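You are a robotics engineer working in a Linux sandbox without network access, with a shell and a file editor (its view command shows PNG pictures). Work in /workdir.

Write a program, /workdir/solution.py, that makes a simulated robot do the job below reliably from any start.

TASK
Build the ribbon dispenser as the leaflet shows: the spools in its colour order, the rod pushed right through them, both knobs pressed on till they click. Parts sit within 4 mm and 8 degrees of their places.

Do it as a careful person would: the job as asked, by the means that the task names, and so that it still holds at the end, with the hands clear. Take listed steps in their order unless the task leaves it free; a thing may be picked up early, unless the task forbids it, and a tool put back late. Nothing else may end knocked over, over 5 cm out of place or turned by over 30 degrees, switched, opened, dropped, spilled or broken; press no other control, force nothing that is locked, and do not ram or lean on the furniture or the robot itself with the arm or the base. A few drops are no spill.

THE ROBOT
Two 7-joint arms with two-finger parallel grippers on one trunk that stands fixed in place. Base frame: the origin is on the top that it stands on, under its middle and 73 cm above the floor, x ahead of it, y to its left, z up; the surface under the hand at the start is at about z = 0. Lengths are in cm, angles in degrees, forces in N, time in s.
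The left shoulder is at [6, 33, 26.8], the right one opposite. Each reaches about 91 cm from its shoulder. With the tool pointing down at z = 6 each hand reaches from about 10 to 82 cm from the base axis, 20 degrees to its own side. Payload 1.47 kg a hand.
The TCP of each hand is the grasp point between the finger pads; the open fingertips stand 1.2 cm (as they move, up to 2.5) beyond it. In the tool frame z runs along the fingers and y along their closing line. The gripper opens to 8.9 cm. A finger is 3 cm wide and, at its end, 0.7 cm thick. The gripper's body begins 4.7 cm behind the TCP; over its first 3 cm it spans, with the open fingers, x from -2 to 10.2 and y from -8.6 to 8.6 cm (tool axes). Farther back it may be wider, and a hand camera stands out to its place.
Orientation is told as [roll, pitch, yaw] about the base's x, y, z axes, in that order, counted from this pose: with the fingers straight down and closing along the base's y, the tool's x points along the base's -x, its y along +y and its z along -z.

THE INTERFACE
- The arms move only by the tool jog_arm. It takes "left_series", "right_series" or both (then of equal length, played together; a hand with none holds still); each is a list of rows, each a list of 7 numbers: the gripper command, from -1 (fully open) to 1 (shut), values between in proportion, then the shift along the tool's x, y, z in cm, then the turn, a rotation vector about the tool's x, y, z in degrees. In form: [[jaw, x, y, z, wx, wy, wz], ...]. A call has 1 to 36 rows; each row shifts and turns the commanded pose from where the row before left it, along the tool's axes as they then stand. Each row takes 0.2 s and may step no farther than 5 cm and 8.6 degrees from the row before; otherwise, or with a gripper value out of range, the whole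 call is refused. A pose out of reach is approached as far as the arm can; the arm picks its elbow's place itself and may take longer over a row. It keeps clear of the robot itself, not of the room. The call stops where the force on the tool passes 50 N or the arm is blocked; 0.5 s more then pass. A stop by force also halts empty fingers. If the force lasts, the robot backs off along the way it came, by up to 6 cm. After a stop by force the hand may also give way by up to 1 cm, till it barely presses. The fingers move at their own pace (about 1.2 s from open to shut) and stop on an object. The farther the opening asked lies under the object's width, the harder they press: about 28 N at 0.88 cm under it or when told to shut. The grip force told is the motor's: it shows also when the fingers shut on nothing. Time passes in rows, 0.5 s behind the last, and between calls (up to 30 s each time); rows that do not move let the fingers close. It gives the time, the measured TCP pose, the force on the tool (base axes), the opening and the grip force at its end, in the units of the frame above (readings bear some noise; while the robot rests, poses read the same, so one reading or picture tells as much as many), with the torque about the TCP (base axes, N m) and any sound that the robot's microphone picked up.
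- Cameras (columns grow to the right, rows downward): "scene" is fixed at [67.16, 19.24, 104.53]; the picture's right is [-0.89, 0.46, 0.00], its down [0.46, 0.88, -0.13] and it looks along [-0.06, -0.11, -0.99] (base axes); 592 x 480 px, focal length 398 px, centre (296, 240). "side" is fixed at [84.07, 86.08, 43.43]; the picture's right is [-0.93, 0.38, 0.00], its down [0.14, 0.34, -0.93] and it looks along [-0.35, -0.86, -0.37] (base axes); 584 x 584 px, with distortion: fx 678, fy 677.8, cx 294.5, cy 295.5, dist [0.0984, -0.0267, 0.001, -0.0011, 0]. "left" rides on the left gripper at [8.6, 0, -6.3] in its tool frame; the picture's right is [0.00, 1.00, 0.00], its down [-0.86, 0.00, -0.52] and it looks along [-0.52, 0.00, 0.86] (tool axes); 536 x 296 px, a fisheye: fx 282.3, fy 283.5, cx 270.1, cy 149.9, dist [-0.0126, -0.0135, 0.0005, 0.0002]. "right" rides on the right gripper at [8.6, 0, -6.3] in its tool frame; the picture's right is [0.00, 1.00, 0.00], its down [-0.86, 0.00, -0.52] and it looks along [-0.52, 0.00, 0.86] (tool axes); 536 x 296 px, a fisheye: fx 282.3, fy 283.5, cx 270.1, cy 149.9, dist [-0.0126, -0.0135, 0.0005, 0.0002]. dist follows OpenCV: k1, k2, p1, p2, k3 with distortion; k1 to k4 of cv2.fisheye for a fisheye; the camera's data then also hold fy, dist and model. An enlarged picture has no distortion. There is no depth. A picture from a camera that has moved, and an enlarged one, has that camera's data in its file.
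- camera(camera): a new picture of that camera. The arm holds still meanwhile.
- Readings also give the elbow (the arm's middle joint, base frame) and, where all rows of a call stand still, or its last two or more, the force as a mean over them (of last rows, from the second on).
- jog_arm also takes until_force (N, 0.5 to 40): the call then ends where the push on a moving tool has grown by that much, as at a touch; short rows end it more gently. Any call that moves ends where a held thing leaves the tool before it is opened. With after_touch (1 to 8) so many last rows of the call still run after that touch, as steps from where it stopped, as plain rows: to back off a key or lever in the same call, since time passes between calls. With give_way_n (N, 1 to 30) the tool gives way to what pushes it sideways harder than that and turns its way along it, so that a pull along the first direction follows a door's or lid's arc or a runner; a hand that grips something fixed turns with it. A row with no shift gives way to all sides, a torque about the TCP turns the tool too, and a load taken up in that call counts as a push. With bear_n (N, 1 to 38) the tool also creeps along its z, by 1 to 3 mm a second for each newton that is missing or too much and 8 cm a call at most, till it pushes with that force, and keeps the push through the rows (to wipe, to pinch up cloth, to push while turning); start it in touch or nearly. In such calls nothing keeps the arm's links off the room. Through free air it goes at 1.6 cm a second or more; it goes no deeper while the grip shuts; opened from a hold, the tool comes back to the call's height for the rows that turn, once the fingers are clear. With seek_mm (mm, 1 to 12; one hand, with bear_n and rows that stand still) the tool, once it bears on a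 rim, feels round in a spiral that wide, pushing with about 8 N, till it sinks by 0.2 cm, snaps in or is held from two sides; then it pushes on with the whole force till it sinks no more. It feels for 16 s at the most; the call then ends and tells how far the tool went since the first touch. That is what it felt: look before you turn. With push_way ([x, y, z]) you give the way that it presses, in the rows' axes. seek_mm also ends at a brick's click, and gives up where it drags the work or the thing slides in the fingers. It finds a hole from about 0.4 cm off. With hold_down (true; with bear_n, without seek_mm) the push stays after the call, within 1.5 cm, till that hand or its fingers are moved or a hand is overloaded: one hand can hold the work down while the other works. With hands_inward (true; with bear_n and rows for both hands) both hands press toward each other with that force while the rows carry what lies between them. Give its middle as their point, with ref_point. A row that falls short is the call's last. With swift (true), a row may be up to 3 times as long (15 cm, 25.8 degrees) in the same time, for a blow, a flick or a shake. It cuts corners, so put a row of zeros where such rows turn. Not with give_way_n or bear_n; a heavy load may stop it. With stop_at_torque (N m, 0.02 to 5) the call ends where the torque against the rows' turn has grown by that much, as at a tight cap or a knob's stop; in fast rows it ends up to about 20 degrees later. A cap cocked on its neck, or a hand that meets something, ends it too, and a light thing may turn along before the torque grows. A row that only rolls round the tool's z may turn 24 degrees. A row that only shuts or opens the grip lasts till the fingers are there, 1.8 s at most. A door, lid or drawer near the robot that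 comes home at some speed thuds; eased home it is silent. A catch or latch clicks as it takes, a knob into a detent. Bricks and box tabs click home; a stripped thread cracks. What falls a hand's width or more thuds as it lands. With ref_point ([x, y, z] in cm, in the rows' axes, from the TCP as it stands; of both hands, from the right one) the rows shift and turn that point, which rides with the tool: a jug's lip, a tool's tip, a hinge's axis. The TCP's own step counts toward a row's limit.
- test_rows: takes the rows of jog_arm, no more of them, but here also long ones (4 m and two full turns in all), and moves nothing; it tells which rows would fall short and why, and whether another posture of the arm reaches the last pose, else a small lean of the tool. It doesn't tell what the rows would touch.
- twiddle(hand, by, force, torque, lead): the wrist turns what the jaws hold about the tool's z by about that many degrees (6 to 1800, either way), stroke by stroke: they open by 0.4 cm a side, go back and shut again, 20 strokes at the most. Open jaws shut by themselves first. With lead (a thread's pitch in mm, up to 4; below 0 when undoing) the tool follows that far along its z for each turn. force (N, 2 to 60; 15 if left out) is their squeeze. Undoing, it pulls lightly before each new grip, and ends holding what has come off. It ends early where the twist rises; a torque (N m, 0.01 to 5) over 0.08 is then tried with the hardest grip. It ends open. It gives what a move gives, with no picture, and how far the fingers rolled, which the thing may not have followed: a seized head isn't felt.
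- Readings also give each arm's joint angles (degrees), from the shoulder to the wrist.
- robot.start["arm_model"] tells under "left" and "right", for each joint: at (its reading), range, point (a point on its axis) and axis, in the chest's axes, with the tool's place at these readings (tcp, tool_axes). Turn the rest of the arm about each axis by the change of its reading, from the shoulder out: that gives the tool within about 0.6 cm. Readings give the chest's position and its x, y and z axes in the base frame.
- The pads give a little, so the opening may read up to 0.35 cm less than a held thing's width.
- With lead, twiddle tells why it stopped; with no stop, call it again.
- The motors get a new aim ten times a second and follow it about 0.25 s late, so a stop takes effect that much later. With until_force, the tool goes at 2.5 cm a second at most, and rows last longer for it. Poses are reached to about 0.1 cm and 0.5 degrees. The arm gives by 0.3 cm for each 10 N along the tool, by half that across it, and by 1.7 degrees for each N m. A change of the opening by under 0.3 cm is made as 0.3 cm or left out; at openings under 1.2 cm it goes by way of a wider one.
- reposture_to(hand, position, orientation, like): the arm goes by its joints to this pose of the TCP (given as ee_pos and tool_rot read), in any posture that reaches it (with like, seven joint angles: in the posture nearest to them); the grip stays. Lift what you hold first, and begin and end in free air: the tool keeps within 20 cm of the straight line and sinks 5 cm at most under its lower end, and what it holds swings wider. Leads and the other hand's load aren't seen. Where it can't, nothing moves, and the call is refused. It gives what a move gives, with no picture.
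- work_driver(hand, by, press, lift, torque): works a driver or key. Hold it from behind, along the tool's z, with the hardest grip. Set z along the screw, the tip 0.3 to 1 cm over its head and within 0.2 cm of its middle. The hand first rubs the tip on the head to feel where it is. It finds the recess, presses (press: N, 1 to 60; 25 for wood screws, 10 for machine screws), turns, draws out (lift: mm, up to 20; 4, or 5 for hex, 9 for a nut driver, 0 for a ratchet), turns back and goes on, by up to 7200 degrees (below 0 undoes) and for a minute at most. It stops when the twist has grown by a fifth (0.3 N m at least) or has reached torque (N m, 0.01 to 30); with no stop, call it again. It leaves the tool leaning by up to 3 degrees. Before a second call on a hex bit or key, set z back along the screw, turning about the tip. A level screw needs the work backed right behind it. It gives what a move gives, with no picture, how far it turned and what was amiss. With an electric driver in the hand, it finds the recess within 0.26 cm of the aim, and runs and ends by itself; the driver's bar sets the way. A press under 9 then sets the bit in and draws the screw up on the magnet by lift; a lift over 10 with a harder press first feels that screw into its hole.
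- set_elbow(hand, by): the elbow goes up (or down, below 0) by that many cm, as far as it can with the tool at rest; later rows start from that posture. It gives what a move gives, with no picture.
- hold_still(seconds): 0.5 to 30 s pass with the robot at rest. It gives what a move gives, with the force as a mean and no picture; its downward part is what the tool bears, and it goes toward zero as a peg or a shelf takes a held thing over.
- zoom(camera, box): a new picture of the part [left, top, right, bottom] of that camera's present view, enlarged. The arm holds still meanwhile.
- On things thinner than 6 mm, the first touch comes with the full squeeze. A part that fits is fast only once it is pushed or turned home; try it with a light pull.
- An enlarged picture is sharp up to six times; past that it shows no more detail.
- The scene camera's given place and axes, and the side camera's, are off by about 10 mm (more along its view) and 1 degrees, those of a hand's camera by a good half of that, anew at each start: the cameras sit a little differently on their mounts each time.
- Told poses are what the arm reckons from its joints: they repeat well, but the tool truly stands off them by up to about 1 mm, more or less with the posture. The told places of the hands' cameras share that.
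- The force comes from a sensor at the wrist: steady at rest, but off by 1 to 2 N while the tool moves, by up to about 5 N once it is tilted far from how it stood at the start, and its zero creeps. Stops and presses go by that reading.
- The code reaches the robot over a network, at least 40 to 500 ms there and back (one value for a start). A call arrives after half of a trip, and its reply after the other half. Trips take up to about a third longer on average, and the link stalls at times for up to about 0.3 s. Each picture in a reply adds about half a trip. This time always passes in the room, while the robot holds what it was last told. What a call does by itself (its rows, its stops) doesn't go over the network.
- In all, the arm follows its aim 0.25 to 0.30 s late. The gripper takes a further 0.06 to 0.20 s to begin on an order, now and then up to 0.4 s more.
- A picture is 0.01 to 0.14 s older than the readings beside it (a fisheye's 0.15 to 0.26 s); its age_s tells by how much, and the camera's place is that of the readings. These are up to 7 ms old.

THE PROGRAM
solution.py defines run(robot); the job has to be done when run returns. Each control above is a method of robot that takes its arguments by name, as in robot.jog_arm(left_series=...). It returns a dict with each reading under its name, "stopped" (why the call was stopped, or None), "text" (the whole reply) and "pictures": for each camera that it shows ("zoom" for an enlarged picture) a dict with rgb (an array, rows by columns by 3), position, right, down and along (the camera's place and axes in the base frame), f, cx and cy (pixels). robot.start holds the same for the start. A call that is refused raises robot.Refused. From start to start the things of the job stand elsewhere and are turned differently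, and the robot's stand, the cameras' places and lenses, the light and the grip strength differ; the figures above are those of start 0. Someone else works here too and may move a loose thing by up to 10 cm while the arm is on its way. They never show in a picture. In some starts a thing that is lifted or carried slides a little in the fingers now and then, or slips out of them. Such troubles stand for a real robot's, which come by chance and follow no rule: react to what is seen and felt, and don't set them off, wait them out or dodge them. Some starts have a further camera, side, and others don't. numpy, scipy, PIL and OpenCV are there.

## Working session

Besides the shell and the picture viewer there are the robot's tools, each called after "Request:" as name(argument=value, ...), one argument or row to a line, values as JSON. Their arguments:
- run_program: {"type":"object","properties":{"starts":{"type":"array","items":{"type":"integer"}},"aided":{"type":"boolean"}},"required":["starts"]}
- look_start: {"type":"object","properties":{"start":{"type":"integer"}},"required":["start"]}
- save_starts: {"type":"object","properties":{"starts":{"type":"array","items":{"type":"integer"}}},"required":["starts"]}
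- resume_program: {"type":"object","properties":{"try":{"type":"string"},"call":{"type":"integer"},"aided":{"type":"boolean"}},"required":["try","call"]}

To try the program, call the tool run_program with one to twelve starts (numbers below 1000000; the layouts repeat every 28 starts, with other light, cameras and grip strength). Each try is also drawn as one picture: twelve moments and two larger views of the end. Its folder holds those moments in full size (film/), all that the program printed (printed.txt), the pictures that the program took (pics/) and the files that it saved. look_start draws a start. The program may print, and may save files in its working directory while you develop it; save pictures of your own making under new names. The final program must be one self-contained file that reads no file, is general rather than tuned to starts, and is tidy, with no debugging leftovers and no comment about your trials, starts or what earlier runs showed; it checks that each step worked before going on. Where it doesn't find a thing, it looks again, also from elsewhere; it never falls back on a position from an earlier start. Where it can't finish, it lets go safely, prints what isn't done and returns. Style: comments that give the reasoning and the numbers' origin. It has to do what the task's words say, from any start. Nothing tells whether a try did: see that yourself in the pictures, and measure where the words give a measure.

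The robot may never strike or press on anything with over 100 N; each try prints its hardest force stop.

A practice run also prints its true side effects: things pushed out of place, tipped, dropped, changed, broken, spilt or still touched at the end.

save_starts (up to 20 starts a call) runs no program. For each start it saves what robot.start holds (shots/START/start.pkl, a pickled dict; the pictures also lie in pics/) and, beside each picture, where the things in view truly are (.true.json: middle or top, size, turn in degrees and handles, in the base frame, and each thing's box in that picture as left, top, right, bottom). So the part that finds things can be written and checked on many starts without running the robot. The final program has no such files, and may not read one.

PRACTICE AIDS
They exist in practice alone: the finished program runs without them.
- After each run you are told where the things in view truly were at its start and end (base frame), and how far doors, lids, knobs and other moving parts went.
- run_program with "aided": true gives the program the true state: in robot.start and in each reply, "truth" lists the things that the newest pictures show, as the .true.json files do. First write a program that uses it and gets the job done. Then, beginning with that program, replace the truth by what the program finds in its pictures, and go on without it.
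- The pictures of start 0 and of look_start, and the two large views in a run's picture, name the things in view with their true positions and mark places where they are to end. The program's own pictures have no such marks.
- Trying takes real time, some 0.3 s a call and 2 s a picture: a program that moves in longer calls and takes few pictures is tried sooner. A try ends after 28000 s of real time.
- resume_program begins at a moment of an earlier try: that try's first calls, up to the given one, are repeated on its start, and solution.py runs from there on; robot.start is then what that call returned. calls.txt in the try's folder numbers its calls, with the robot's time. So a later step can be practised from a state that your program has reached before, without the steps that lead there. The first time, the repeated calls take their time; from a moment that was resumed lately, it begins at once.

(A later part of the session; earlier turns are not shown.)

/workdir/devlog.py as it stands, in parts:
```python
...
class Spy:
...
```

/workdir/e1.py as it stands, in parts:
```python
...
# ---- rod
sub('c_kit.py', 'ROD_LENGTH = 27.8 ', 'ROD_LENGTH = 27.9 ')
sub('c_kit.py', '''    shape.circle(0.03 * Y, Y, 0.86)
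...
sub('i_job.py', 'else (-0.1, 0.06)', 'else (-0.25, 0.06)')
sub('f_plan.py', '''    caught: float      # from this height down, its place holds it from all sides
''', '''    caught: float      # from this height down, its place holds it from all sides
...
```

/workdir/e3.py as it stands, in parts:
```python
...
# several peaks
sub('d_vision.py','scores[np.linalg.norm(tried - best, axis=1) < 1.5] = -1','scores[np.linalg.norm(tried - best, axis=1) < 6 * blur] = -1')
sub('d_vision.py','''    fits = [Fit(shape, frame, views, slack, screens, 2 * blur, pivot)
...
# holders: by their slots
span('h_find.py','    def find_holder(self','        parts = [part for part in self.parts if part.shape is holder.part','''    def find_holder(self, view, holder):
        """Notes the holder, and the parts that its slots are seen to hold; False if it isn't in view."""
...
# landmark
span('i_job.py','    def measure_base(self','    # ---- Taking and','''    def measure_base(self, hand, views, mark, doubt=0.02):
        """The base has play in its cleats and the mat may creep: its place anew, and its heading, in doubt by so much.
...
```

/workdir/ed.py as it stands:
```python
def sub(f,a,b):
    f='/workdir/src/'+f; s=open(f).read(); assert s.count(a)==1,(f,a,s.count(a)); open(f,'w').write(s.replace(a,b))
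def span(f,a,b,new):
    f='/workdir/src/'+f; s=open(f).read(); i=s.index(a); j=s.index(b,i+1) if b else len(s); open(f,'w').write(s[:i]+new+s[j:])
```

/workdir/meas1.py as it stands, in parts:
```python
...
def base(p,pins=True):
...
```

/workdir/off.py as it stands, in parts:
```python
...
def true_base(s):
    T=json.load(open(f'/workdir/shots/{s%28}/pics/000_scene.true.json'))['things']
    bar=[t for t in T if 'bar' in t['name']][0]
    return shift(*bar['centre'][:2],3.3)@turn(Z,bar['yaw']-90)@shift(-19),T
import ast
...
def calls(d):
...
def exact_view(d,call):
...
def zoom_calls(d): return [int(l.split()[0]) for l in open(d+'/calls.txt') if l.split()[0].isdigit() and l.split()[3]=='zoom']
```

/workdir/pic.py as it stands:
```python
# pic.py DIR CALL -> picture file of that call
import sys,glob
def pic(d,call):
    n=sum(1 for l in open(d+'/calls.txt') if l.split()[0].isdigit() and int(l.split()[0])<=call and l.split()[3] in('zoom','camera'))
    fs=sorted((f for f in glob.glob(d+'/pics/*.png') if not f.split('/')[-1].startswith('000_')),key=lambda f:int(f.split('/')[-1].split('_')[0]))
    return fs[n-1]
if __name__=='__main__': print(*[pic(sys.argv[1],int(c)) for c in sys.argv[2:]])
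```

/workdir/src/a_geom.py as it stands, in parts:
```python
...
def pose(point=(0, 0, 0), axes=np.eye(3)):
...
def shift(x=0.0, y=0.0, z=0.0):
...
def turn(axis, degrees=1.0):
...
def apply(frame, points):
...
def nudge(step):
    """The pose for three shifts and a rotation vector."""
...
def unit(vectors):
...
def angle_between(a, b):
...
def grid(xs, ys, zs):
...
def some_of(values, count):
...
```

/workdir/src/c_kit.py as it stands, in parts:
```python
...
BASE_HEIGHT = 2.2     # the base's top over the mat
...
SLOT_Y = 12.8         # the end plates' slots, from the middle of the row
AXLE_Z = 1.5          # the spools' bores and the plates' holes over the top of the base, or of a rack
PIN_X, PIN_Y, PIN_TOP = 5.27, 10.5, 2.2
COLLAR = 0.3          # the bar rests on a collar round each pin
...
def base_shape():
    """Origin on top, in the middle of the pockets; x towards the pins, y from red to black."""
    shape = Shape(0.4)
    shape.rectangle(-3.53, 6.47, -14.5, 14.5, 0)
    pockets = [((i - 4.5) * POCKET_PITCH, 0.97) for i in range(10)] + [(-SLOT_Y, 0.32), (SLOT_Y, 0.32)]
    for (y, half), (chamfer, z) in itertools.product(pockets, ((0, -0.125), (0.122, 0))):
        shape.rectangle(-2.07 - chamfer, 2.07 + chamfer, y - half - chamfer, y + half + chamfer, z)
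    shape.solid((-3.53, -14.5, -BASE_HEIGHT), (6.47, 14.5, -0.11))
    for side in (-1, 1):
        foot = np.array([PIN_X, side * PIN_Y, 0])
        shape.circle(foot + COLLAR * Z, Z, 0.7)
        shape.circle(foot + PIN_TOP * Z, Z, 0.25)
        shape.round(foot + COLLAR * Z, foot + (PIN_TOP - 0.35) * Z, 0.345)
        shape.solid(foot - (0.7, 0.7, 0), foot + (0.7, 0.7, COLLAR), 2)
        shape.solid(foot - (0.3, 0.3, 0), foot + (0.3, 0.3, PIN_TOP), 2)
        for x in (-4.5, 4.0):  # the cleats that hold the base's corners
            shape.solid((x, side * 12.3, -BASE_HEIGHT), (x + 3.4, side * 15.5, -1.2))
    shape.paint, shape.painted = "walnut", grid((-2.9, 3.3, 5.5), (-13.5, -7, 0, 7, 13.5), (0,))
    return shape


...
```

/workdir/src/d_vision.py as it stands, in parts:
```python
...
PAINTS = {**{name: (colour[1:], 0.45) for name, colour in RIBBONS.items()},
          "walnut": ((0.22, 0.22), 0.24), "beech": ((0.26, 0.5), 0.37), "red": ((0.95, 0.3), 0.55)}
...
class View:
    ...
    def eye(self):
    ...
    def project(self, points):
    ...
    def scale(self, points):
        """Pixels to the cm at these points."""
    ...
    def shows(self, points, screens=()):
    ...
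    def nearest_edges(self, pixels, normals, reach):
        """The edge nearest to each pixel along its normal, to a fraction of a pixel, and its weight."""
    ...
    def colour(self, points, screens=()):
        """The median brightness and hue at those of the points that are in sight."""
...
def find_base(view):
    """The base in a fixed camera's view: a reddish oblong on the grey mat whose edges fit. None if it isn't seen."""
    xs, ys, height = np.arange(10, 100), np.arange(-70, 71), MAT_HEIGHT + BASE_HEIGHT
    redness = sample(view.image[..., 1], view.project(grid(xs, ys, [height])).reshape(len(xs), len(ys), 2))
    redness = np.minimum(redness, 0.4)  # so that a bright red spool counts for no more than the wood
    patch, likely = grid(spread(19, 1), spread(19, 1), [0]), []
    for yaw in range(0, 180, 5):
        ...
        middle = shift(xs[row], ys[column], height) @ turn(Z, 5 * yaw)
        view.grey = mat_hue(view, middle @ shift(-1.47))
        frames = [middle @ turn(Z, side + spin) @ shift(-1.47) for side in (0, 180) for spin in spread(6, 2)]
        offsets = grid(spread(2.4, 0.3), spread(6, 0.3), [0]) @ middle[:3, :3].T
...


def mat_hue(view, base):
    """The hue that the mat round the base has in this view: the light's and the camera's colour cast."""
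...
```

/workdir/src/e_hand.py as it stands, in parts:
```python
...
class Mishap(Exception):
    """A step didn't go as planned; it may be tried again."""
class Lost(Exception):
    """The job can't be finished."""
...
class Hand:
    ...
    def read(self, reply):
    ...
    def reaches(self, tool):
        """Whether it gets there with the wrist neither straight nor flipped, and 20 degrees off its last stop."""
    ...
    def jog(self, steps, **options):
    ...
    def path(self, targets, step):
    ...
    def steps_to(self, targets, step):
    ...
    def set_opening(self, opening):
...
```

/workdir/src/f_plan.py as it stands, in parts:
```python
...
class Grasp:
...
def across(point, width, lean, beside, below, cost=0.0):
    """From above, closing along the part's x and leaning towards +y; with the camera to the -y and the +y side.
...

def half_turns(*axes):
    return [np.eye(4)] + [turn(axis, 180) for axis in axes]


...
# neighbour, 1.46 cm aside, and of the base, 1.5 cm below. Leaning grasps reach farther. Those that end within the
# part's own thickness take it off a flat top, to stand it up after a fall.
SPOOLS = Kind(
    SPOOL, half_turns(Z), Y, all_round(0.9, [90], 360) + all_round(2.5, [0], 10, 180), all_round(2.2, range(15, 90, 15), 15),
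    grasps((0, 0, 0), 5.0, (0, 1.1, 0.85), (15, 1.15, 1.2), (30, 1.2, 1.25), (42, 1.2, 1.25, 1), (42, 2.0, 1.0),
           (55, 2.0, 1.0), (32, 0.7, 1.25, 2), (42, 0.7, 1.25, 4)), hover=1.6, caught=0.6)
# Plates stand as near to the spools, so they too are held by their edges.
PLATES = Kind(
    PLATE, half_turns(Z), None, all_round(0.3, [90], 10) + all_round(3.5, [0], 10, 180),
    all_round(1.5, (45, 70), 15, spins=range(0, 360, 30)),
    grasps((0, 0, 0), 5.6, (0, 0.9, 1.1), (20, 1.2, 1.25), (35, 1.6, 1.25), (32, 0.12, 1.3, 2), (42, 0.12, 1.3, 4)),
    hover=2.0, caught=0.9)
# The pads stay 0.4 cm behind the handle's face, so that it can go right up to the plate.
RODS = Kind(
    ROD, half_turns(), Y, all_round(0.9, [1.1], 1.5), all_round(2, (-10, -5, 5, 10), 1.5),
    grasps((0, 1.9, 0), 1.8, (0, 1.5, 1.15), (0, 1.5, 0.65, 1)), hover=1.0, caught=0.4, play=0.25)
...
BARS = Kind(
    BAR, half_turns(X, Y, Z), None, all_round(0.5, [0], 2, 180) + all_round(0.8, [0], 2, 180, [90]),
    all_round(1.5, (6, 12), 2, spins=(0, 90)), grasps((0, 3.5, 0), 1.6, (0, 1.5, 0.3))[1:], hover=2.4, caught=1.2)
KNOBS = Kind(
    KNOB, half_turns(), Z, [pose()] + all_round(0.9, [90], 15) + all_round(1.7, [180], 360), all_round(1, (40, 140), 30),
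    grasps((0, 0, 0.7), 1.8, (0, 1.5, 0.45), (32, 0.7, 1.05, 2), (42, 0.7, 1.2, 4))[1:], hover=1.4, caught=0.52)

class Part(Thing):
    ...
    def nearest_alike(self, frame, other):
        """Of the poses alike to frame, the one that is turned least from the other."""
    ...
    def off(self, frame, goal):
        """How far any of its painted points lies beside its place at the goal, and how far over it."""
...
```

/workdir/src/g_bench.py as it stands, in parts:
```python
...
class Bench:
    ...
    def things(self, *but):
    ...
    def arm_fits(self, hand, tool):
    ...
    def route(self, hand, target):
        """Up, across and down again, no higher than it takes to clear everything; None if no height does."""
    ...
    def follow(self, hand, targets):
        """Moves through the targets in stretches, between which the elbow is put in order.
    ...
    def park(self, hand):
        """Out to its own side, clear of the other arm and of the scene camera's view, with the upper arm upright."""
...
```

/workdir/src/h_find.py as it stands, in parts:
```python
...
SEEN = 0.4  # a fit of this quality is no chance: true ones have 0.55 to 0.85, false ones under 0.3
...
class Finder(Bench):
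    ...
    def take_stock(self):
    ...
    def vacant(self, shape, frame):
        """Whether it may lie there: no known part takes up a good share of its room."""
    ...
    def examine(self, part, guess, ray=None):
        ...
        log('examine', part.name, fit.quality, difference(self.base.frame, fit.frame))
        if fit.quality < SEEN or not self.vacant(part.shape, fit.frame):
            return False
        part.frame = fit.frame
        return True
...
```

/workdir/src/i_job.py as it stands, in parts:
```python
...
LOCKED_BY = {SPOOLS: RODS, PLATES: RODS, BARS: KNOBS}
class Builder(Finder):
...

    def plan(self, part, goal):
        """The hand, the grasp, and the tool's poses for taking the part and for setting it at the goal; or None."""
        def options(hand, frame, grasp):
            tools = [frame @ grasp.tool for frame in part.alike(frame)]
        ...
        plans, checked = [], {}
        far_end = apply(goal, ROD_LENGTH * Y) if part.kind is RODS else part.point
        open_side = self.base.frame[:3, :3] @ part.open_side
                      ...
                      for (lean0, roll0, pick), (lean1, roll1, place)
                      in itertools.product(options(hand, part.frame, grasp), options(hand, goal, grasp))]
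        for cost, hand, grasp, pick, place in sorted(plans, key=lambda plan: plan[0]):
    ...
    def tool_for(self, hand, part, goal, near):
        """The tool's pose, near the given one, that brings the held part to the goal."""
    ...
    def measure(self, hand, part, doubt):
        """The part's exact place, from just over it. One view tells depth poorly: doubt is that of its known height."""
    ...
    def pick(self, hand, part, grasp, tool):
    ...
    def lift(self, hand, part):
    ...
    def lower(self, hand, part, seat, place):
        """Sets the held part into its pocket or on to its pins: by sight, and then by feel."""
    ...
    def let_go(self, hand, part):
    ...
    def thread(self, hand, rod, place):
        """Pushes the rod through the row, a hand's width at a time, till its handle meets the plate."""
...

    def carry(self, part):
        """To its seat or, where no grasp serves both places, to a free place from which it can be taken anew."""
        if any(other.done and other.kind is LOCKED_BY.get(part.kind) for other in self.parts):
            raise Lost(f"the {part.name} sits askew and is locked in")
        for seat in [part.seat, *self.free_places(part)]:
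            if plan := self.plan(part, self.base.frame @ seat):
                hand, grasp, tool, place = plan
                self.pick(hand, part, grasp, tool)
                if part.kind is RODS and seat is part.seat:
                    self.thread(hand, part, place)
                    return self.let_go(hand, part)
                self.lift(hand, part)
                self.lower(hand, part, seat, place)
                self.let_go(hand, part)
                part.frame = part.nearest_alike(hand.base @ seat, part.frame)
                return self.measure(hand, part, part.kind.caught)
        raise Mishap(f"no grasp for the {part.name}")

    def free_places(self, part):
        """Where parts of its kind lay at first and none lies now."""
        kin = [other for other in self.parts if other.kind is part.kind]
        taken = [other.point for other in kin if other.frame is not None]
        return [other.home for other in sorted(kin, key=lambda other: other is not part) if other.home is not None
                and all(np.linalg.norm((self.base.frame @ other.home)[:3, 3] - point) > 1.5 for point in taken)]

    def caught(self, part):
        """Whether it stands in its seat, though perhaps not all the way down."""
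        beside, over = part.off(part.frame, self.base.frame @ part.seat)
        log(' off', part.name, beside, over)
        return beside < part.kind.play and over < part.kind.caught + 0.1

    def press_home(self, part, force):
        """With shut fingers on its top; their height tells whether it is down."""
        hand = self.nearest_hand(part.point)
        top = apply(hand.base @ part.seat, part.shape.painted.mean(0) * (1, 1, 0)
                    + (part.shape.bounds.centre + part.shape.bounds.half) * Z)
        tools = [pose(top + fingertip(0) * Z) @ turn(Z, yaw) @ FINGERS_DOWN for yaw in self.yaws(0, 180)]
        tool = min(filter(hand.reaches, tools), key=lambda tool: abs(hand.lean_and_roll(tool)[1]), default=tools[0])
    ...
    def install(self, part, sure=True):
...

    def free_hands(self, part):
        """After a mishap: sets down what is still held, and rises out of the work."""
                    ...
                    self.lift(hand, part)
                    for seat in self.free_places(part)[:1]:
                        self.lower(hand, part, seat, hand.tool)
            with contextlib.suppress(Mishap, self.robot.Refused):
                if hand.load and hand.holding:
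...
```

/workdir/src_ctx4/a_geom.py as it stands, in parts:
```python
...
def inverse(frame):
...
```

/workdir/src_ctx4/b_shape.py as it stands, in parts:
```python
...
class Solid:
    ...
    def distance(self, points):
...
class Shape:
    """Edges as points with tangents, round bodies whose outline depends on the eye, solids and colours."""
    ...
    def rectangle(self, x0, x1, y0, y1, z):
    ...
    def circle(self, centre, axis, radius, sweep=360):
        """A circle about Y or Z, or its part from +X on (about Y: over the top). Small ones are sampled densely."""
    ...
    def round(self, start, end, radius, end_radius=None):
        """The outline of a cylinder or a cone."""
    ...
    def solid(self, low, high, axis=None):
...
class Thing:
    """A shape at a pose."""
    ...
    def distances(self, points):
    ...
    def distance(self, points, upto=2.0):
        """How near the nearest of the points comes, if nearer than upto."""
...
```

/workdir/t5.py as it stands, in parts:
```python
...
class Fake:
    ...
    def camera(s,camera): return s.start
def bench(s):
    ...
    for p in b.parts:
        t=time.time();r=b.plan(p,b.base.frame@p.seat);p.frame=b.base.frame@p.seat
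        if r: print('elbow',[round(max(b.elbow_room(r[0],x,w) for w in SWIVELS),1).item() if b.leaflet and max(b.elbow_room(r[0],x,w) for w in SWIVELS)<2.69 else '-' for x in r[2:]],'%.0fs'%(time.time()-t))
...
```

View /workdir/v/k.png

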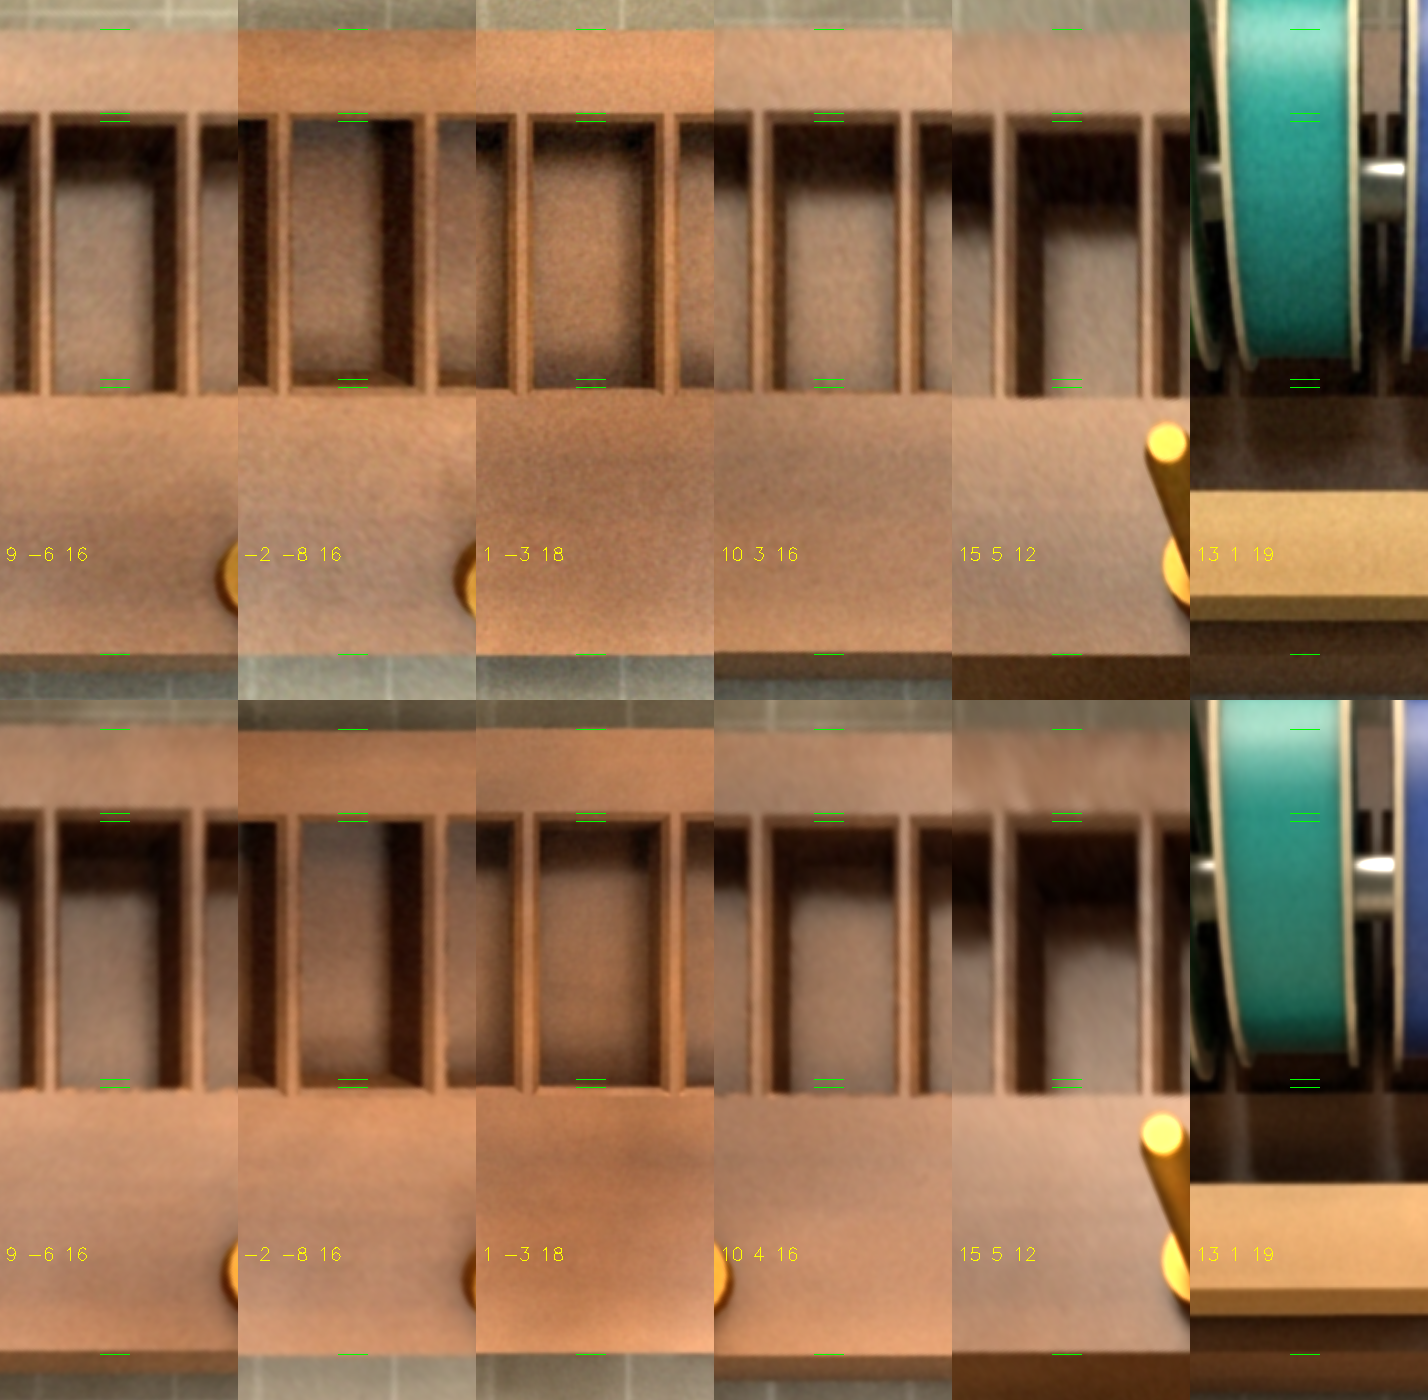

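```bash
cd /workdir && cat > t10.py <<'EOF'
exec(open('off.py').read())
names='x0 x1 ly px py sx sy sY ch pitch pinx piny pintop'.split()
p0=np.array([-3.6,6.4,14.5,2.15,.97,2.07,.32,12.8,.12,2.36,5.2,10.5,2.2])
def mk(p):
    x0,x1,ly,px,py,sx,sy,sY,ch,pitch,pinx,piny,pintop=p
    shape=Shape(0.4); st=shape._stations
    shape._stations=lambda L: st(round(L/.5-.1)*.5 if L>1 else L*0+.8)
    shape.rectangle(x0,x1,-ly,ly,0)
    for (y,hx,half),(c,z) in itertools.product([((i-4.5)*pitch,px,py) for i in range(10)]+[(-sY,sx,sy),(sY,sx,sy)],((0,-ch),(ch,0))):
        shape.rectangle(-hx-c,hx+c,y-half-c,y+half+c,z)
    shape.solid((x0,-ly,-2.2),(x1,ly,-ch+.015))
    for side in (-1,1):
        foot=np.array([pinx,side*piny,0]); shape.circle(foot+COLLAR*Z,Z,.7); shape.circle(foot+pintop*Z,Z,.25)
        shape.solid(foot - (0.7, 0.7, 0), foot + (0.7, 0.7, COLLAR), 2); shape.solid(foot - (0.3, 0.3, 0), foot + (0.3, 0.3, pintop), 2)
    return shape
def pts(p): return np.vstack([a for a,b in mk(p).sharp])
sets=[]
for s in (1015,1016,1034,1037):
    d=f'runs/018_start{s}'; V=[exact_view(d,c) for c in zoom_calls(d)[9:19]]
    for side in ('left','right'):
        W=[v for v in V if v.side==side]
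        for v in W: v.cam0=v.camera
        sets.append((W,W[0].base@shift(.05)))
P0=pts(p0); J=np.array([(pts(p0+1e-5*e)-P0)/1e-5 for e in np.eye(len(p0))]); TG=np.vstack([b for a,b in mk(p0).sharp])
x=np.r_[p0,np.zeros(9*len(sets))]
def setx(x):
    for k,(W,B) in enumerate(sets):
        q=x[len(p0)+9*k:][:9]
        for v in W: v.camera=v.cam0@nudge(q[:6]); v.B=B@shift(*q[6:8])@turn(Z,q[8])
    return P0+np.tensordot(x[:len(p0)]-p0,J,1)
for it in range(4):
    P=setx(x); sh=mk(x[:len(p0)])
    for W,B in sets:
        for v in W:
            Q=apply(v.B,P); v.idx=np.flatnonzero(v.shows(Q,[Thing(sh,v.B)])); Q=Q[v.idx]
            v.n=unit(v.project(Q+.01*TG[v.idx]@v.B[:3,:3].T)-v.project(Q))[:,::-1]*(1,-1)
            v.px,v.w=v.nearest_edges(v.project(Q),v.n,max(2,.06*v.scale(Q)))
    def res(x):
        P=setx(x)
        return np.concatenate([x[len(p0):]]+[v.w*((v.project(apply(v.B,P[v.idx]))-v.px)*v.n).sum(1) for W,B in sets for v in W])
    r=least_squares(res,x,loss='soft_l1',f_scale=.7,max_nfev=12); x=r.x
    print(it,round(r.cost),dict(zip(names,x[:len(p0)].round(3).tolist())))
print(x[len(p0):].reshape(-1,9))
EOF
time python3 t10.py
```

```text
Traceback (most recent call last):
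  File "/workdir/t10.py", line 24, in <module>
    P0=pts(p0); J=np.array([(pts(p0+1e-5*e)-P0)/1e-5 for e in np.eye(len(p0))]); TG=np.vstack([b for a,b in mk(p0).sharp])
                             ~~~~~~~~~~~~~~^~~
ValueError: operands could not be broadcast together with shapes (990,3) (970,3) 

real	0m2.011s
user	0m1.873s
sys	0m0.270s
```

```bash
cd /workdir && sed -i 's/round(L\/.5-.1)/round(L\/.5-.1337)/' t10.py && time python3 t10.py
```

```text
0 3843 {'x0': -3.598, 'x1': 6.403, 'ly': 14.507, 'px': 2.14, 'py': 0.973, 'sx': 2.109, 'sy': 0.314, 'sY': 12.8, 'ch': 0.122, 'pitch': 2.36, 'pinx': 5.194, 'piny': 10.498, 'pintop': 2.197}
1 3817 {'x0': -3.597, 'x1': 6.401, 'ly': 14.506, 'px': 2.139, 'py': 0.974, 'sx': 2.133, 'sy': 0.314, 'sY': 12.801, 'ch': 0.123, 'pitch': 2.36, 'pinx': 5.193, 'piny': 10.497, 'pintop': 2.196}
2 3772 {'x0': -3.596, 'x1': 6.399, 'ly': 14.504, 'px': 2.138, 'py': 0.974, 'sx': 2.134, 'sy': 0.313, 'sY': 12.801, 'ch': 0.123, 'pitch': 2.36, 'pinx': 5.192, 'piny': 10.495, 'pintop': 2.195}
3 3651 {'x0': -3.596, 'x1': 6.398, 'ly': 14.501, 'px': 2.138, 'py': 0.975, 'sx': 2.133, 'sy': 0.313, 'sY': 12.801, 'ch': 0.123, 'pitch': 2.359, 'pinx': 5.191, 'piny': 10.495, 'pintop': 2.193}
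[[ 0.14 -0.14  0.09 -0.32 -0.48 -0.18  0.03  0.02  0.05]
 [-0.    0.01  0.    0.04  0.01 -0.03  0.02  0.    0.01]
 [ 0.03 -0.01 -0.   -0.02 -0.08  0.01  0.01 -0.   -0.04]
 [ 0.    0.01  0.    0.04 -0.01 -0.03  0.02  0.    0.  ]
 [ 0.01  0.04 -0.01  0.13 -0.04  0.01  0.01 -0.   -0.03]
 [ 0.06 -0.07  0.02 -0.09 -0.22 -0.12  0.03  0.04  0.03]
 [ 0.03 -0.01  0.    0.   -0.11 -0.06  0.02  0.01  0.01]
 [-0.   -0.01 -0.    0.02  0.01 -0.05  0.01  0.    0.01]]
real	0m11.027s
user	0m15.513s
sys	0m0.348s
```

```bash
cd /workdir && cat > e4.py <<'EOF'
from ed import *
sub('c_kit.py','PIN_X, PIN_Y, PIN_TOP = 5.27,','PIN_X, PIN_Y, PIN_TOP = 5.2,')
sub('c_kit.py','shape.rectangle(-3.53, 6.47,','shape.rectangle(-3.6, 6.4,')
sub('c_kit.py','POCKET_PITCH, 0.97) for i in range(10)] + [(-SLOT_Y, 0.32), (SLOT_Y, 0.32)]','POCKET_PITCH, 0.975) for i in range(10)] + [(-SLOT_Y, 0.315), (SLOT_Y, 0.315)]')
sub('c_kit.py','shape.rectangle(-2.07 - chamfer, 2.07 + chamfer,','shape.rectangle(-2.14 - chamfer, 2.14 + chamfer,')
sub('c_kit.py','shape.solid((-3.53, -14.5, -BASE_HEIGHT), (6.47, 14.5, -0.11))','shape.solid((-3.6, -14.5, -BASE_HEIGHT), (6.4, 14.5, -0.11))')
sub('d_vision.py','mat_hue(view, middle @ shift(-1.47))','mat_hue(view, middle @ shift(-1.4))')
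sub('d_vision.py','turn(Z, side + spin) @ shift(-1.47)','turn(Z, side + spin) @ shift(-1.4)')
EOF
python3 e4.py && ./build.sh devlog.py && sed -i 's/@shift(-19),T/@shift(-18.93),T/' off.py; grep -n -i -B6 -A6 "left the\|slip\|leaves" runs/014_start7/log.txt | cut -c1-220 | head -40; python3 - <<'EOF'
exec(open('/workdir/off.py').read())
for n,name,k,r in calls('/workdir/runs/014_start7'):
    if r.get('stopped') and 'force' not in r['stopped']:
        N=n;break
for n,name,k,r in calls('/workdir/runs/014_start7'):
    if N-3<=n<=N+1: print(n,name,r['t'],[ (a,len(b)) if 'series' in a else (a,b) for a,b in k.items()],r['left_ee_pos'],r['left_width'],r['stopped'])
EOF
```

```text
120-== black call 212 t 448.9 wall 592.02 {'camera': 5, 'jog_arm': 477, 'reposture_to': 3, 'zoom': 41, 'hold_still': 43} 46
121-plan black left 6.09 (([ 0., -0.,  0.]), (-77.05400764802927)) (([ 0., -0.,  0.]), (-55.5817941353705)) 23770 4
122-  straightened [-28.8 -28.8  -0.6 119.   -0.4  89.8 -29.1]
123-measure black (0.85, ([57.29, 20.77,  4.04]), ([-0.01, -0.03,  0.04, -0.02, -0.  ,  0.07]))
124- at [-0.05  0.02  0.1   0.1   0.08 -0.03] [-0.4  0.3  0.2]
125- grip 4.95 [0.  0.4 0.9]
126:   #222 jog_arm stopped in row 13 (left hand): the held thing left the tool; the commanded pose is now the measured one
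127:MISHAP the left arm fell short: stopped in row 13 (left hand): the held thing left the tool; the commanded pose is now the measured one 222
128-[{'name': 'black ribbon spool', 'centre': [46.4, 16.4, 2.0], 'size': [1.8, 5.0, 5.0], 'yaw': 22.0, 'tilt': 90, 'foot_top_z': [1.1, 2.9]}]
129-== plate call 227 t 480.4 wall 636.14 {'camera': 6, 'jog_arm': 512, 'reposture_to': 5, 'zoom': 45, 'hold_still': 44} 51
130-plan plate right 4.73 (([ 0., -0.,  0.]), (87.57189617967373)) (([ 0., -0.,  0.]), (61.72737810274134)) 60 2
131-measure plate (0.76, ([ 43.98, -31.96,   4.59]), ([-0.02,  0.04, -0.01, -0.01, -0.02,  0.04]))
132- at [-0.01  0.01 -0.06  0.12  0.01 -0.26] [-0.2  0.1  0. ]
133- grip 5.61 [-0.7 -0.1  1.3]
219 jog_arm 468.1 [('left_series', 10), ('until_force', 8)] [57.27, 21.22, 5.35] 6.15 None
220 jog_arm 470.0 [('left_series', 3)] [57.28, 21.22, 5.39] 4.95 None
221 jog_arm 471.8 [('left_series', 5)] [57.22, 21.19, 7.84] 4.95 None
222 jog_arm 475.3 [('left_series', 14)] [43.85, 11.39, 12.65] 3.96 stopped in row 13 (left hand): the held thing left the tool; the commanded pose is now the measured one
```

```bash
cd /workdir && cat > e5.py <<'EOF'
from ed import *
sub('f_plan.py','''# part's own thickness take it off a flat top, to stand it up after a fall.''','''# part's own thickness take it off a flat top after a fall: to stand it up or, from straight above, to lay it elsewhere.''')
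sub('f_plan.py','(42, 0.7, 1.25, 4)), hover=1.6','(42, 0.7, 1.25, 4), (90, 0.65, 1.5)), hover=1.6')
sub('f_plan.py','''(42, 0.12, 1.3, 4)),
    hover=2.0''','''(42, 0.12, 1.3, 4),
           (90, 0.12, 1.5)), hover=2.0''')
sub('f_plan.py','''(42, 0.7, 1.2, 4))[1:], hover=1.4''','''(42, 0.7, 1.2, 4), (90, 0.65, 1.5), (135, -0.6, 1.4))[1:],
    hover=1.4''')
span('i_job.py','    def plan(self, part, goal):','        def options(','''    def plan(self, part, start, goal):
        """The hand, the grasp, and the tool's poses for taking the part and for setting it at the goal; or None."""
''')
sub('i_job.py','if part.kind is RODS else part.point','if part.kind is RODS else start[:3, 3]')
sub('i_job.py','options(hand, part.frame, grasp)','options(hand, start, grasp)')
span('i_job.py','    def carry(self, part):','    def caught(','''    def carry(self, part):
        if any(other.done and other.kind is LOCKED_BY.get(part.kind) for other in self.parts):
            raise Lost(f"the {part.name} sits askew and is locked in")
        seat, (hand, grasp, tool, place) = self.next_move(part)
        self.pick(hand, part, grasp, tool)
        if part.kind is RODS and seat is part.seat:
            self.thread(hand, part, place)
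            self.let_go(hand, part)
        else:
            self.lift(hand, part)
            self.lower(hand, part, seat, place)
            self.let_go(hand, part)
            part.frame = part.nearest_alike(hand.base @ seat, part.frame)
            self.measure(hand, part, part.kind.caught)

    def next_move(self, part):
        """To its seat or, where no grasp serves both places, to a free place from which one does."""
        base = self.base.frame
        if plan := self.plan(part, part.frame, base @ part.seat):
            return part.seat, plan
        for place in self.free_places(part) if self.plan(part, part.frame, part.frame) else ():
            if (plan := self.plan(part, part.frame, base @ place)) and self.plan(part, base @ place, base @ part.seat):
                return place, plan
        raise Mishap(f"no grasp for the {part.name}")

    def free_places(self, part):
        """Where parts of its kind lay at first and none lies now; then ways to lie on the most open spot of the mat."""
        kin = [other for other in self.parts if other.kind is part.kind]
        taken = [other.point for other in kin if other.frame is not None]
        homes = [other.home for other in sorted(kin, key=lambda other: other is not part) if other.home is not None
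                 and all(np.linalg.norm((self.base.frame @ other.home)[:3, 3] - point) > 1.5 for point in taken)]
        spots = grid(range(-2, 18, 2), range(-30, 31, 2), [-BASE_HEIGHT])
        room = np.min([thing.distances(apply(self.base.frame, spots)) for thing in self.things(part)], axis=0)
        rests = some_of(np.array(part.kind.rests), 12)
        return homes[:2] + [pose(spots[room.argmax()] + drop * Z) @ rest for drop in (0, 1) for rest in rests]

''')
sub('i_job.py','''                    for seat in self.free_places(part)[:1]:
                        self.lower(hand, part, seat, hand.tool)
''','''                    self.put_back(hand, part)
''')
sub('i_job.py','''    def free_hands(self, part):''','''    def put_back(self, hand, part):
        for place in self.free_places(part):
            tool = self.tool_for(hand, part, hand.base @ place, hand.tool)
            if hand.reaches(tool) and self.arm_fits(hand, tool) and self.room(tool, hand.width + 0.6) > 0.1:
                return self.lower(hand, part, place, tool)

    def free_hands(self, part):''')
sub('h_find.py','''        if fit.quality < SEEN or not self.vacant(part.shape, fit.frame):
            return False
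''','''        colours = [view.colour(apply(fit.frame, part.shape.painted), [fit, *self.things()]) for view in views]
        hue, slack = PAINTS[part.paint]
        log('   colours', colours)
        if (fit.quality < SEEN or not self.vacant(part.shape, fit.frame)
                or all(colour is None or np.linalg.norm(colour[1:] - hue) > slack + 0.12 for colour in colours)):
            return False
''')
EOF
python3 e5.py && cat > dev_drop.py <<'EOF'
# staged drops, to exercise the recovery
def _truth(b, part):
    b.robot.camera(camera='scene')
    key = {SPOOLS: part.name.split()[0] + ' ribbon', PLATES: 'plate', RODS: 'rod', BARS: 'bar', KNOBS: 'knob'}[part.kind]
    for t in b.robot.truth or []:
        if key in t['name']: log('TRUTH', t['name'], apply(inverse(b.base.frame), t['centre']), t.get('yaw'), t.get('tilt'))
_travel0 = Builder.travel
def _travel(self, hand, target, *a, **k):
    if hand.load and getattr(self, 'to_drop', None):
        part, self.to_drop = self.to_drop, None
        poses = hand.path(self.route(hand, target), 2.0)
        i = max(2, int(self.rng.uniform(0.1, 0.9) * (len(poses) - 2)))
        self.follow(hand, poses[1:i])
        op = hand.opening; hand.opening = hand.width + 0.8
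        hand.jog(hand.steps_to(poses[i:i + 3], 2.1)); hand.set_opening(op)
        log('DROP', part.name, apply(inverse(self.base.frame), hand.tool[:3, 3]), 'call', self.robot.n)
        self.robot.hold_still(seconds=3); _truth(self, part)
        raise Mishap('staged')
    return _travel0(self, hand, target, *a, **k)
Builder.travel = _travel
def run(robot):
    robot = Spy(robot); b = Builder(robot)
    seed = int(robot.start['pictures']['scene']['rgb'].sum() % 100000); b.rng = np.random.default_rng(seed)
    b.take_stock()
    for i in SCENARIO(b.rng):
        part = b.to_drop = b.parts[abs(i) - 1]
        if i < 0: b.to_drop = None
        t0 = time.time()
        try: b.install(part)
        except Lost as e: log('LOST', e); print('LOST', e)
        log('RESULT', part.name, part.done, robot.n, robot.t, 'wall', time.time() - t0); _truth(b, part)
    for h in b.hands: b.park(h)
EOF
echo 'SCENARIO = lambda rng: [1, 2, 11, -14, 15]' > dev_sc.py && ./build.sh devlog.py dev_drop.py dev_sc.py && sed -i 's/b.plan(p,b.base.frame@p.seat)/b.plan(p,p.frame,b.base.frame@p.seat)/' t5.py && cat > t11.py <<'EOF'
exec(open("t5.py").read().split("\nif __name__")[0])
rng=np.random.default_rng(0)
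b=bench(int(sys.argv[1]))
def log(*a): pass
for idx in (2,10,14):
    for p in b.parts[:idx]: p.frame=b.base.frame@p.seat
    p=b.parts[idx]
    for k in range(8):
        while True:
            lie=p.kind.rests[0] if idx==2 else p.kind.rests[rng.integers(36)] if idx==10 else p.kind.rests[-1 if k==0 else 1+rng.integers(24)]
            f=shift(rng.uniform(-5,20),rng.uniform(-30,30),-2.2)@lie; p.frame=b.base.frame@f
            d=min(t.distance(apply(p.frame,p.shape.skin)) for t in b.things(p))
            if d>0: break
        t=time.time()
        try:
            seat,pl=b.next_move(p); r=('seat' if seat is p.seat else seat[:3,3], pl[0].side, round(angle_between(pl[2][:3,2],-Z)), round(angle_between(pl[3][:3,2],-Z)))
        except Mishap as e: r=e
        print(p.name,f[:3,3],round(d,1),r,'%.0fs'%(time.time()-t))
EOF
time python3 t11.py 1
```

```text
yellow spool [ -3.98 -29.01  -1.3 ] 1.6 ('seat', 'right', 58, 32) 2s
yellow spool [ -4.29 -22.54  -1.3 ] 1.9 (array([ 16.23, -31.2 ,   0.7 ]), 'right', 48, 42) 10s
yellow spool [  9.29 -10.69  -1.3 ] 0.1 (array([-2. , 26. , -1.3]), 'right', 0, 0) 21s
yellow spool [-2.9  19.96 -1.3 ] 2.0 (array([ 16.23, -31.2 ,   0.7 ]), 'right', 48, 42) 10s
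yellow spool [  5.11 -18.09  -1.3 ] 0.1 (array([-2. , 26. , -1.3]), 'right', 0, 0) 22s
yellow spool [-0.01 26.53 -1.3 ] 2.0 ('seat', 'right', 58, 32) 3s
yellow spool [10.73 25.63 -1.3 ] 0.2 ('seat', 'right', 58, 32) 3s
yellow spool [10.51 29.71 -1.3 ] 0.3 ('seat', 'right', 58, 32) 3s
first end plate [-1.28 28.36 -1.9 ] 2.0 no grasp for the first end plate 3s
first end plate [ 0.81 18.11 -1.9 ] 0.1 no grasp for the first end plate 0s
first end plate [13.95  0.77 -1.9 ] 0.9 no grasp for the first end plate 0s
first end plate [-3.92 19.36 -1.9 ] 0.7 no grasp for the first end plate 4s
first end plate [ 1.75 21.79 -1.9 ] 1.4 no grasp for the first end plate 0s
first end plate [  9.46 -18.35  -1.9 ] 0.3 no grasp for the first end plate 0s
first end plate [-0.07 18.49 -1.9 ] 0.2 no grasp for the first end plate 0s
first end plate [-1.93 26.03 -1.9 ] 2.0 (array([  2.93, -30.  ,   1.3 ]), 'left', 58, 32) 0s
first knob [12.1  19.43 -0.5 ] 0.4 no grasp for the first knob 4s
first knob [  9.58 -27.59  -1.3 ] 2.0 (array([-2. , 26. , -1.3]), 'right', 0, 0) 3s
first knob [12.79  4.14 -1.3 ] 1.3 no grasp for the first knob 1s
first knob [ 8.3  18.79 -1.3 ] 1.8 (array([-2. , 26. , -1.3]), 'left', 0, 0) 3s
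first knob [19.93 -8.97 -1.3 ] 2.0 (array([-2. , 26. , -1.3]), 'right', 0, 0) 3s
first knob [ 13.15 -13.2   -1.3 ] 2.0 (array([-2. , 26. , -1.3]), 'right', 0, 0) 3s
first knob [-0.23 21.78 -1.3 ] 2.0 (array([-2. , 26. , -1.3]), 'left', 0, 0) 3s
first knob [ 7.11 23.93 -1.3 ] 2.0 (array([-2. , 26. , -1.3]), 'left', 0, 0) 3s
real	1m47.772s
user	1m47.081s
sys	0m0.151s
```

```bash
cd /workdir && cat > e6.py <<'EOF'
from ed import *
sub('f_plan.py','''def half_turns(''','''def lengthwise(point, length, depth):
    """For a part that lies on its -y side: from straight above, closing along its z."""
    return [Grasp(pose(point) @ turn(Y, 90) @ grasp.tool, length, 3) for grasp in across(0 * Z, length, 90, depth, 1.5)]


def half_turns(''')
sub('f_plan.py','(90, 0.12, 1.5)), hover=2.0','(90, 0.12, 1.5)) + lengthwise((0, 0, 0.15), 6.3, 0.12), hover=2.0')
sub('f_plan.py','''(135, -0.6, 1.4))[1:],
    hover=1.4''','''(135, -0.6, 1.4))[1:]
    + lengthwise((0, 0, 0.85), 1.7, 0.65), hover=1.4''')
span('i_job.py','    def next_move(self','    def caught(','''    def next_move(self, part):
        """To its seat or, where no grasp serves both places, to a free place from which it can be taken further."""
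        base, homes = self.base.frame, self.free_homes(part)
        for place in [part.seat, *homes]:
            if plan := self.plan(part, part.frame, base @ place):
                return place, plan
        for place in self.open_places(part) if self.plan(part, part.frame, part.frame) else ():
            plan = self.plan(part, part.frame, base @ place)
            if plan and any(self.plan(part, base @ place, base @ further) for further in [part.seat, *homes]):
                return place, plan
        raise Mishap(f"no grasp for the {part.name}")

    def free_homes(self, part):
        """Where parts of its kind lay at first and none lies now."""
        kin = [other for other in self.parts if other.kind is part.kind]
        taken = [other.point for other in kin if other.frame is not None]
        return [other.home for other in sorted(kin, key=lambda other: other is not part) if other.home is not None
                and all(np.linalg.norm((self.base.frame @ other.home)[:3, 3] - point) > 1.5 for point in taken)][:3]

    def open_places(self, part):
        """Ways for it to lie on the most open spot of the mat; last, 1 cm over it, for fingers that reach below it."""
        spots = grid(range(0, 18, 2), range(-30, 31, 2), [-BASE_HEIGHT])
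        room = np.min([thing.distances(apply(self.base.frame, spots)) for thing in self.things(part)], axis=0)
        rests = part.kind.rests[::len(part.kind.rests) // 13 + 1]
        return [pose(spots[room.argmax()] + drop * Z) @ rest for drop in (0, 1) for rest in rests]

''')
sub('i_job.py','for place in self.free_places(part):','for place in self.free_homes(part) + self.open_places(part):')
EOF
python3 e6.py && sed -i 's/for idx in (2,10,14)/for idx in (10,11,14)/' t11.py && time python3 t11.py 1
```

```text
first end plate [-4.93 21.44 -1.9 ] 2.0 (array([ 0. , 26. , -1.9]), 'left', 0, 0) 1s
first end plate [13.04  1.52 -1.9 ] 1.0 (array([ 0. , 26. , -1.9]), 'left', 0, 0) 1s
first end plate [-2.9  19.96 -1.9 ] 1.3 (array([ 0. , 26. , -1.9]), 'left', 0, 0) 1s
first end plate [ 0.98 22.59 -1.9 ] 2.0 (array([  2.93, -30.  ,   1.3 ]), 'left', 58, 32) 0s
first end plate [-0.01 26.53 -1.9 ] 2.0 (array([ 0. , 26. , -1.9]), 'left', 0, 0) 1s
first end plate [14.64 -5.12 -1.9 ] 0.5 no grasp for the first end plate 0s
first end plate [-1.28 28.36 -1.9 ] 2.0 (array([ 0. , 26. , -1.9]), 'left', 0, 0) 1s
first end plate [ 0.81 18.11 -1.9 ] 0.1 (array([ 0. , 26. , -1.9]), 'left', 0, 0) 1s
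second end plate [ 18.09 -14.03   1.3 ] 1.7 ('seat', 'right', 0, 0) 0s
second end plate [ 1.04 23.29 -1.9 ] 1.8 (array([ 0. , 26. , -1.9]), 'left', 0, 0) 1s
second end plate [ 11.32 -13.57  -1.9 ] 0.3 (array([  2.93, -24.  ,   1.3 ]), 'right', 58, 32) 0s
second end plate [-0.43 22.81 -1.9 ] 2.0 ('seat', 'left', 58, 32) 0s
second end plate [11.75 12.88 -1.9 ] 0.5 ('seat', 'left', 58, 32) 0s
second end plate [-2.78 28.92 -1.9 ] 2.0 ('seat', 'left', 58, 32) 0s
second end plate [-3.24 22.13 -1.9 ] 2.0 ('seat', 'left', 58, 32) 0s
second end plate [10.85 -0.21 -1.9 ] 1.0 no grasp for the second end plate 1s
first knob [  9.47 -18.17  -0.5 ] 2.0 no grasp for the first knob 2s
first knob [-0.43 27.78 -1.3 ] 2.0 (array([ 0. , 24. , -1.3]), 'left', 0, 0) 5s
first knob [ 7.03 18.81 -1.3 ] 1.6 (array([ 0. , 24. , -1.3]), 'left', 0, 0) 5s
first knob [10.07  9.31 -1.3 ] 1.8 (array([ 0. , 24. , -1.3]), 'left', 0, 0) 5s
first knob [-3.37 20.1  -1.3 ] 2.0 ('seat', 'left', 58, 32) 0s
first knob [14.53 -0.87 -1.3 ] 2.0 (array([ 0. , 24. , -1.3]), 'right', 0, 0) 4s
first knob [ 5.57 22.65 -1.3 ] 2.0 (array([ 0. , 24. , -1.3]), 'left', 0, 0) 5s
first knob [ 14.98 -10.66  -1.3 ] 1.3 ('seat', 'right', 58, 32) 0s
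real	0m38.027s
user	0m37.816s
sys	0m0.138s
```

```bash
cd /workdir && cat > e7.py <<'EOF'
from ed import *
sub('f_plan.py',', (135, -0.6, 1.4))[1:]',')[1:]')
sub('i_job.py','''"""Ways for it to lie on the most open spot of the mat; last, 1 cm over it, for fingers that reach below it."""''','''"""A dozen ways for it to lie on the most open spot of the mat."""''')
sub('i_job.py','''        rests = part.kind.rests[::len(part.kind.rests) // 13 + 1]
        return [pose(spots[room.argmax()] + drop * Z) @ rest for drop in (0, 1) for rest in rests]
''','''        return [pose(spots[room.argmax()]) @ rest for rest in part.kind.rests[::len(part.kind.rests) // 13 + 1]]
''')
EOF
python3 e7.py && ./build.sh devlog.py dev_drop.py dev_sc.py
```

```text
(no output)
```

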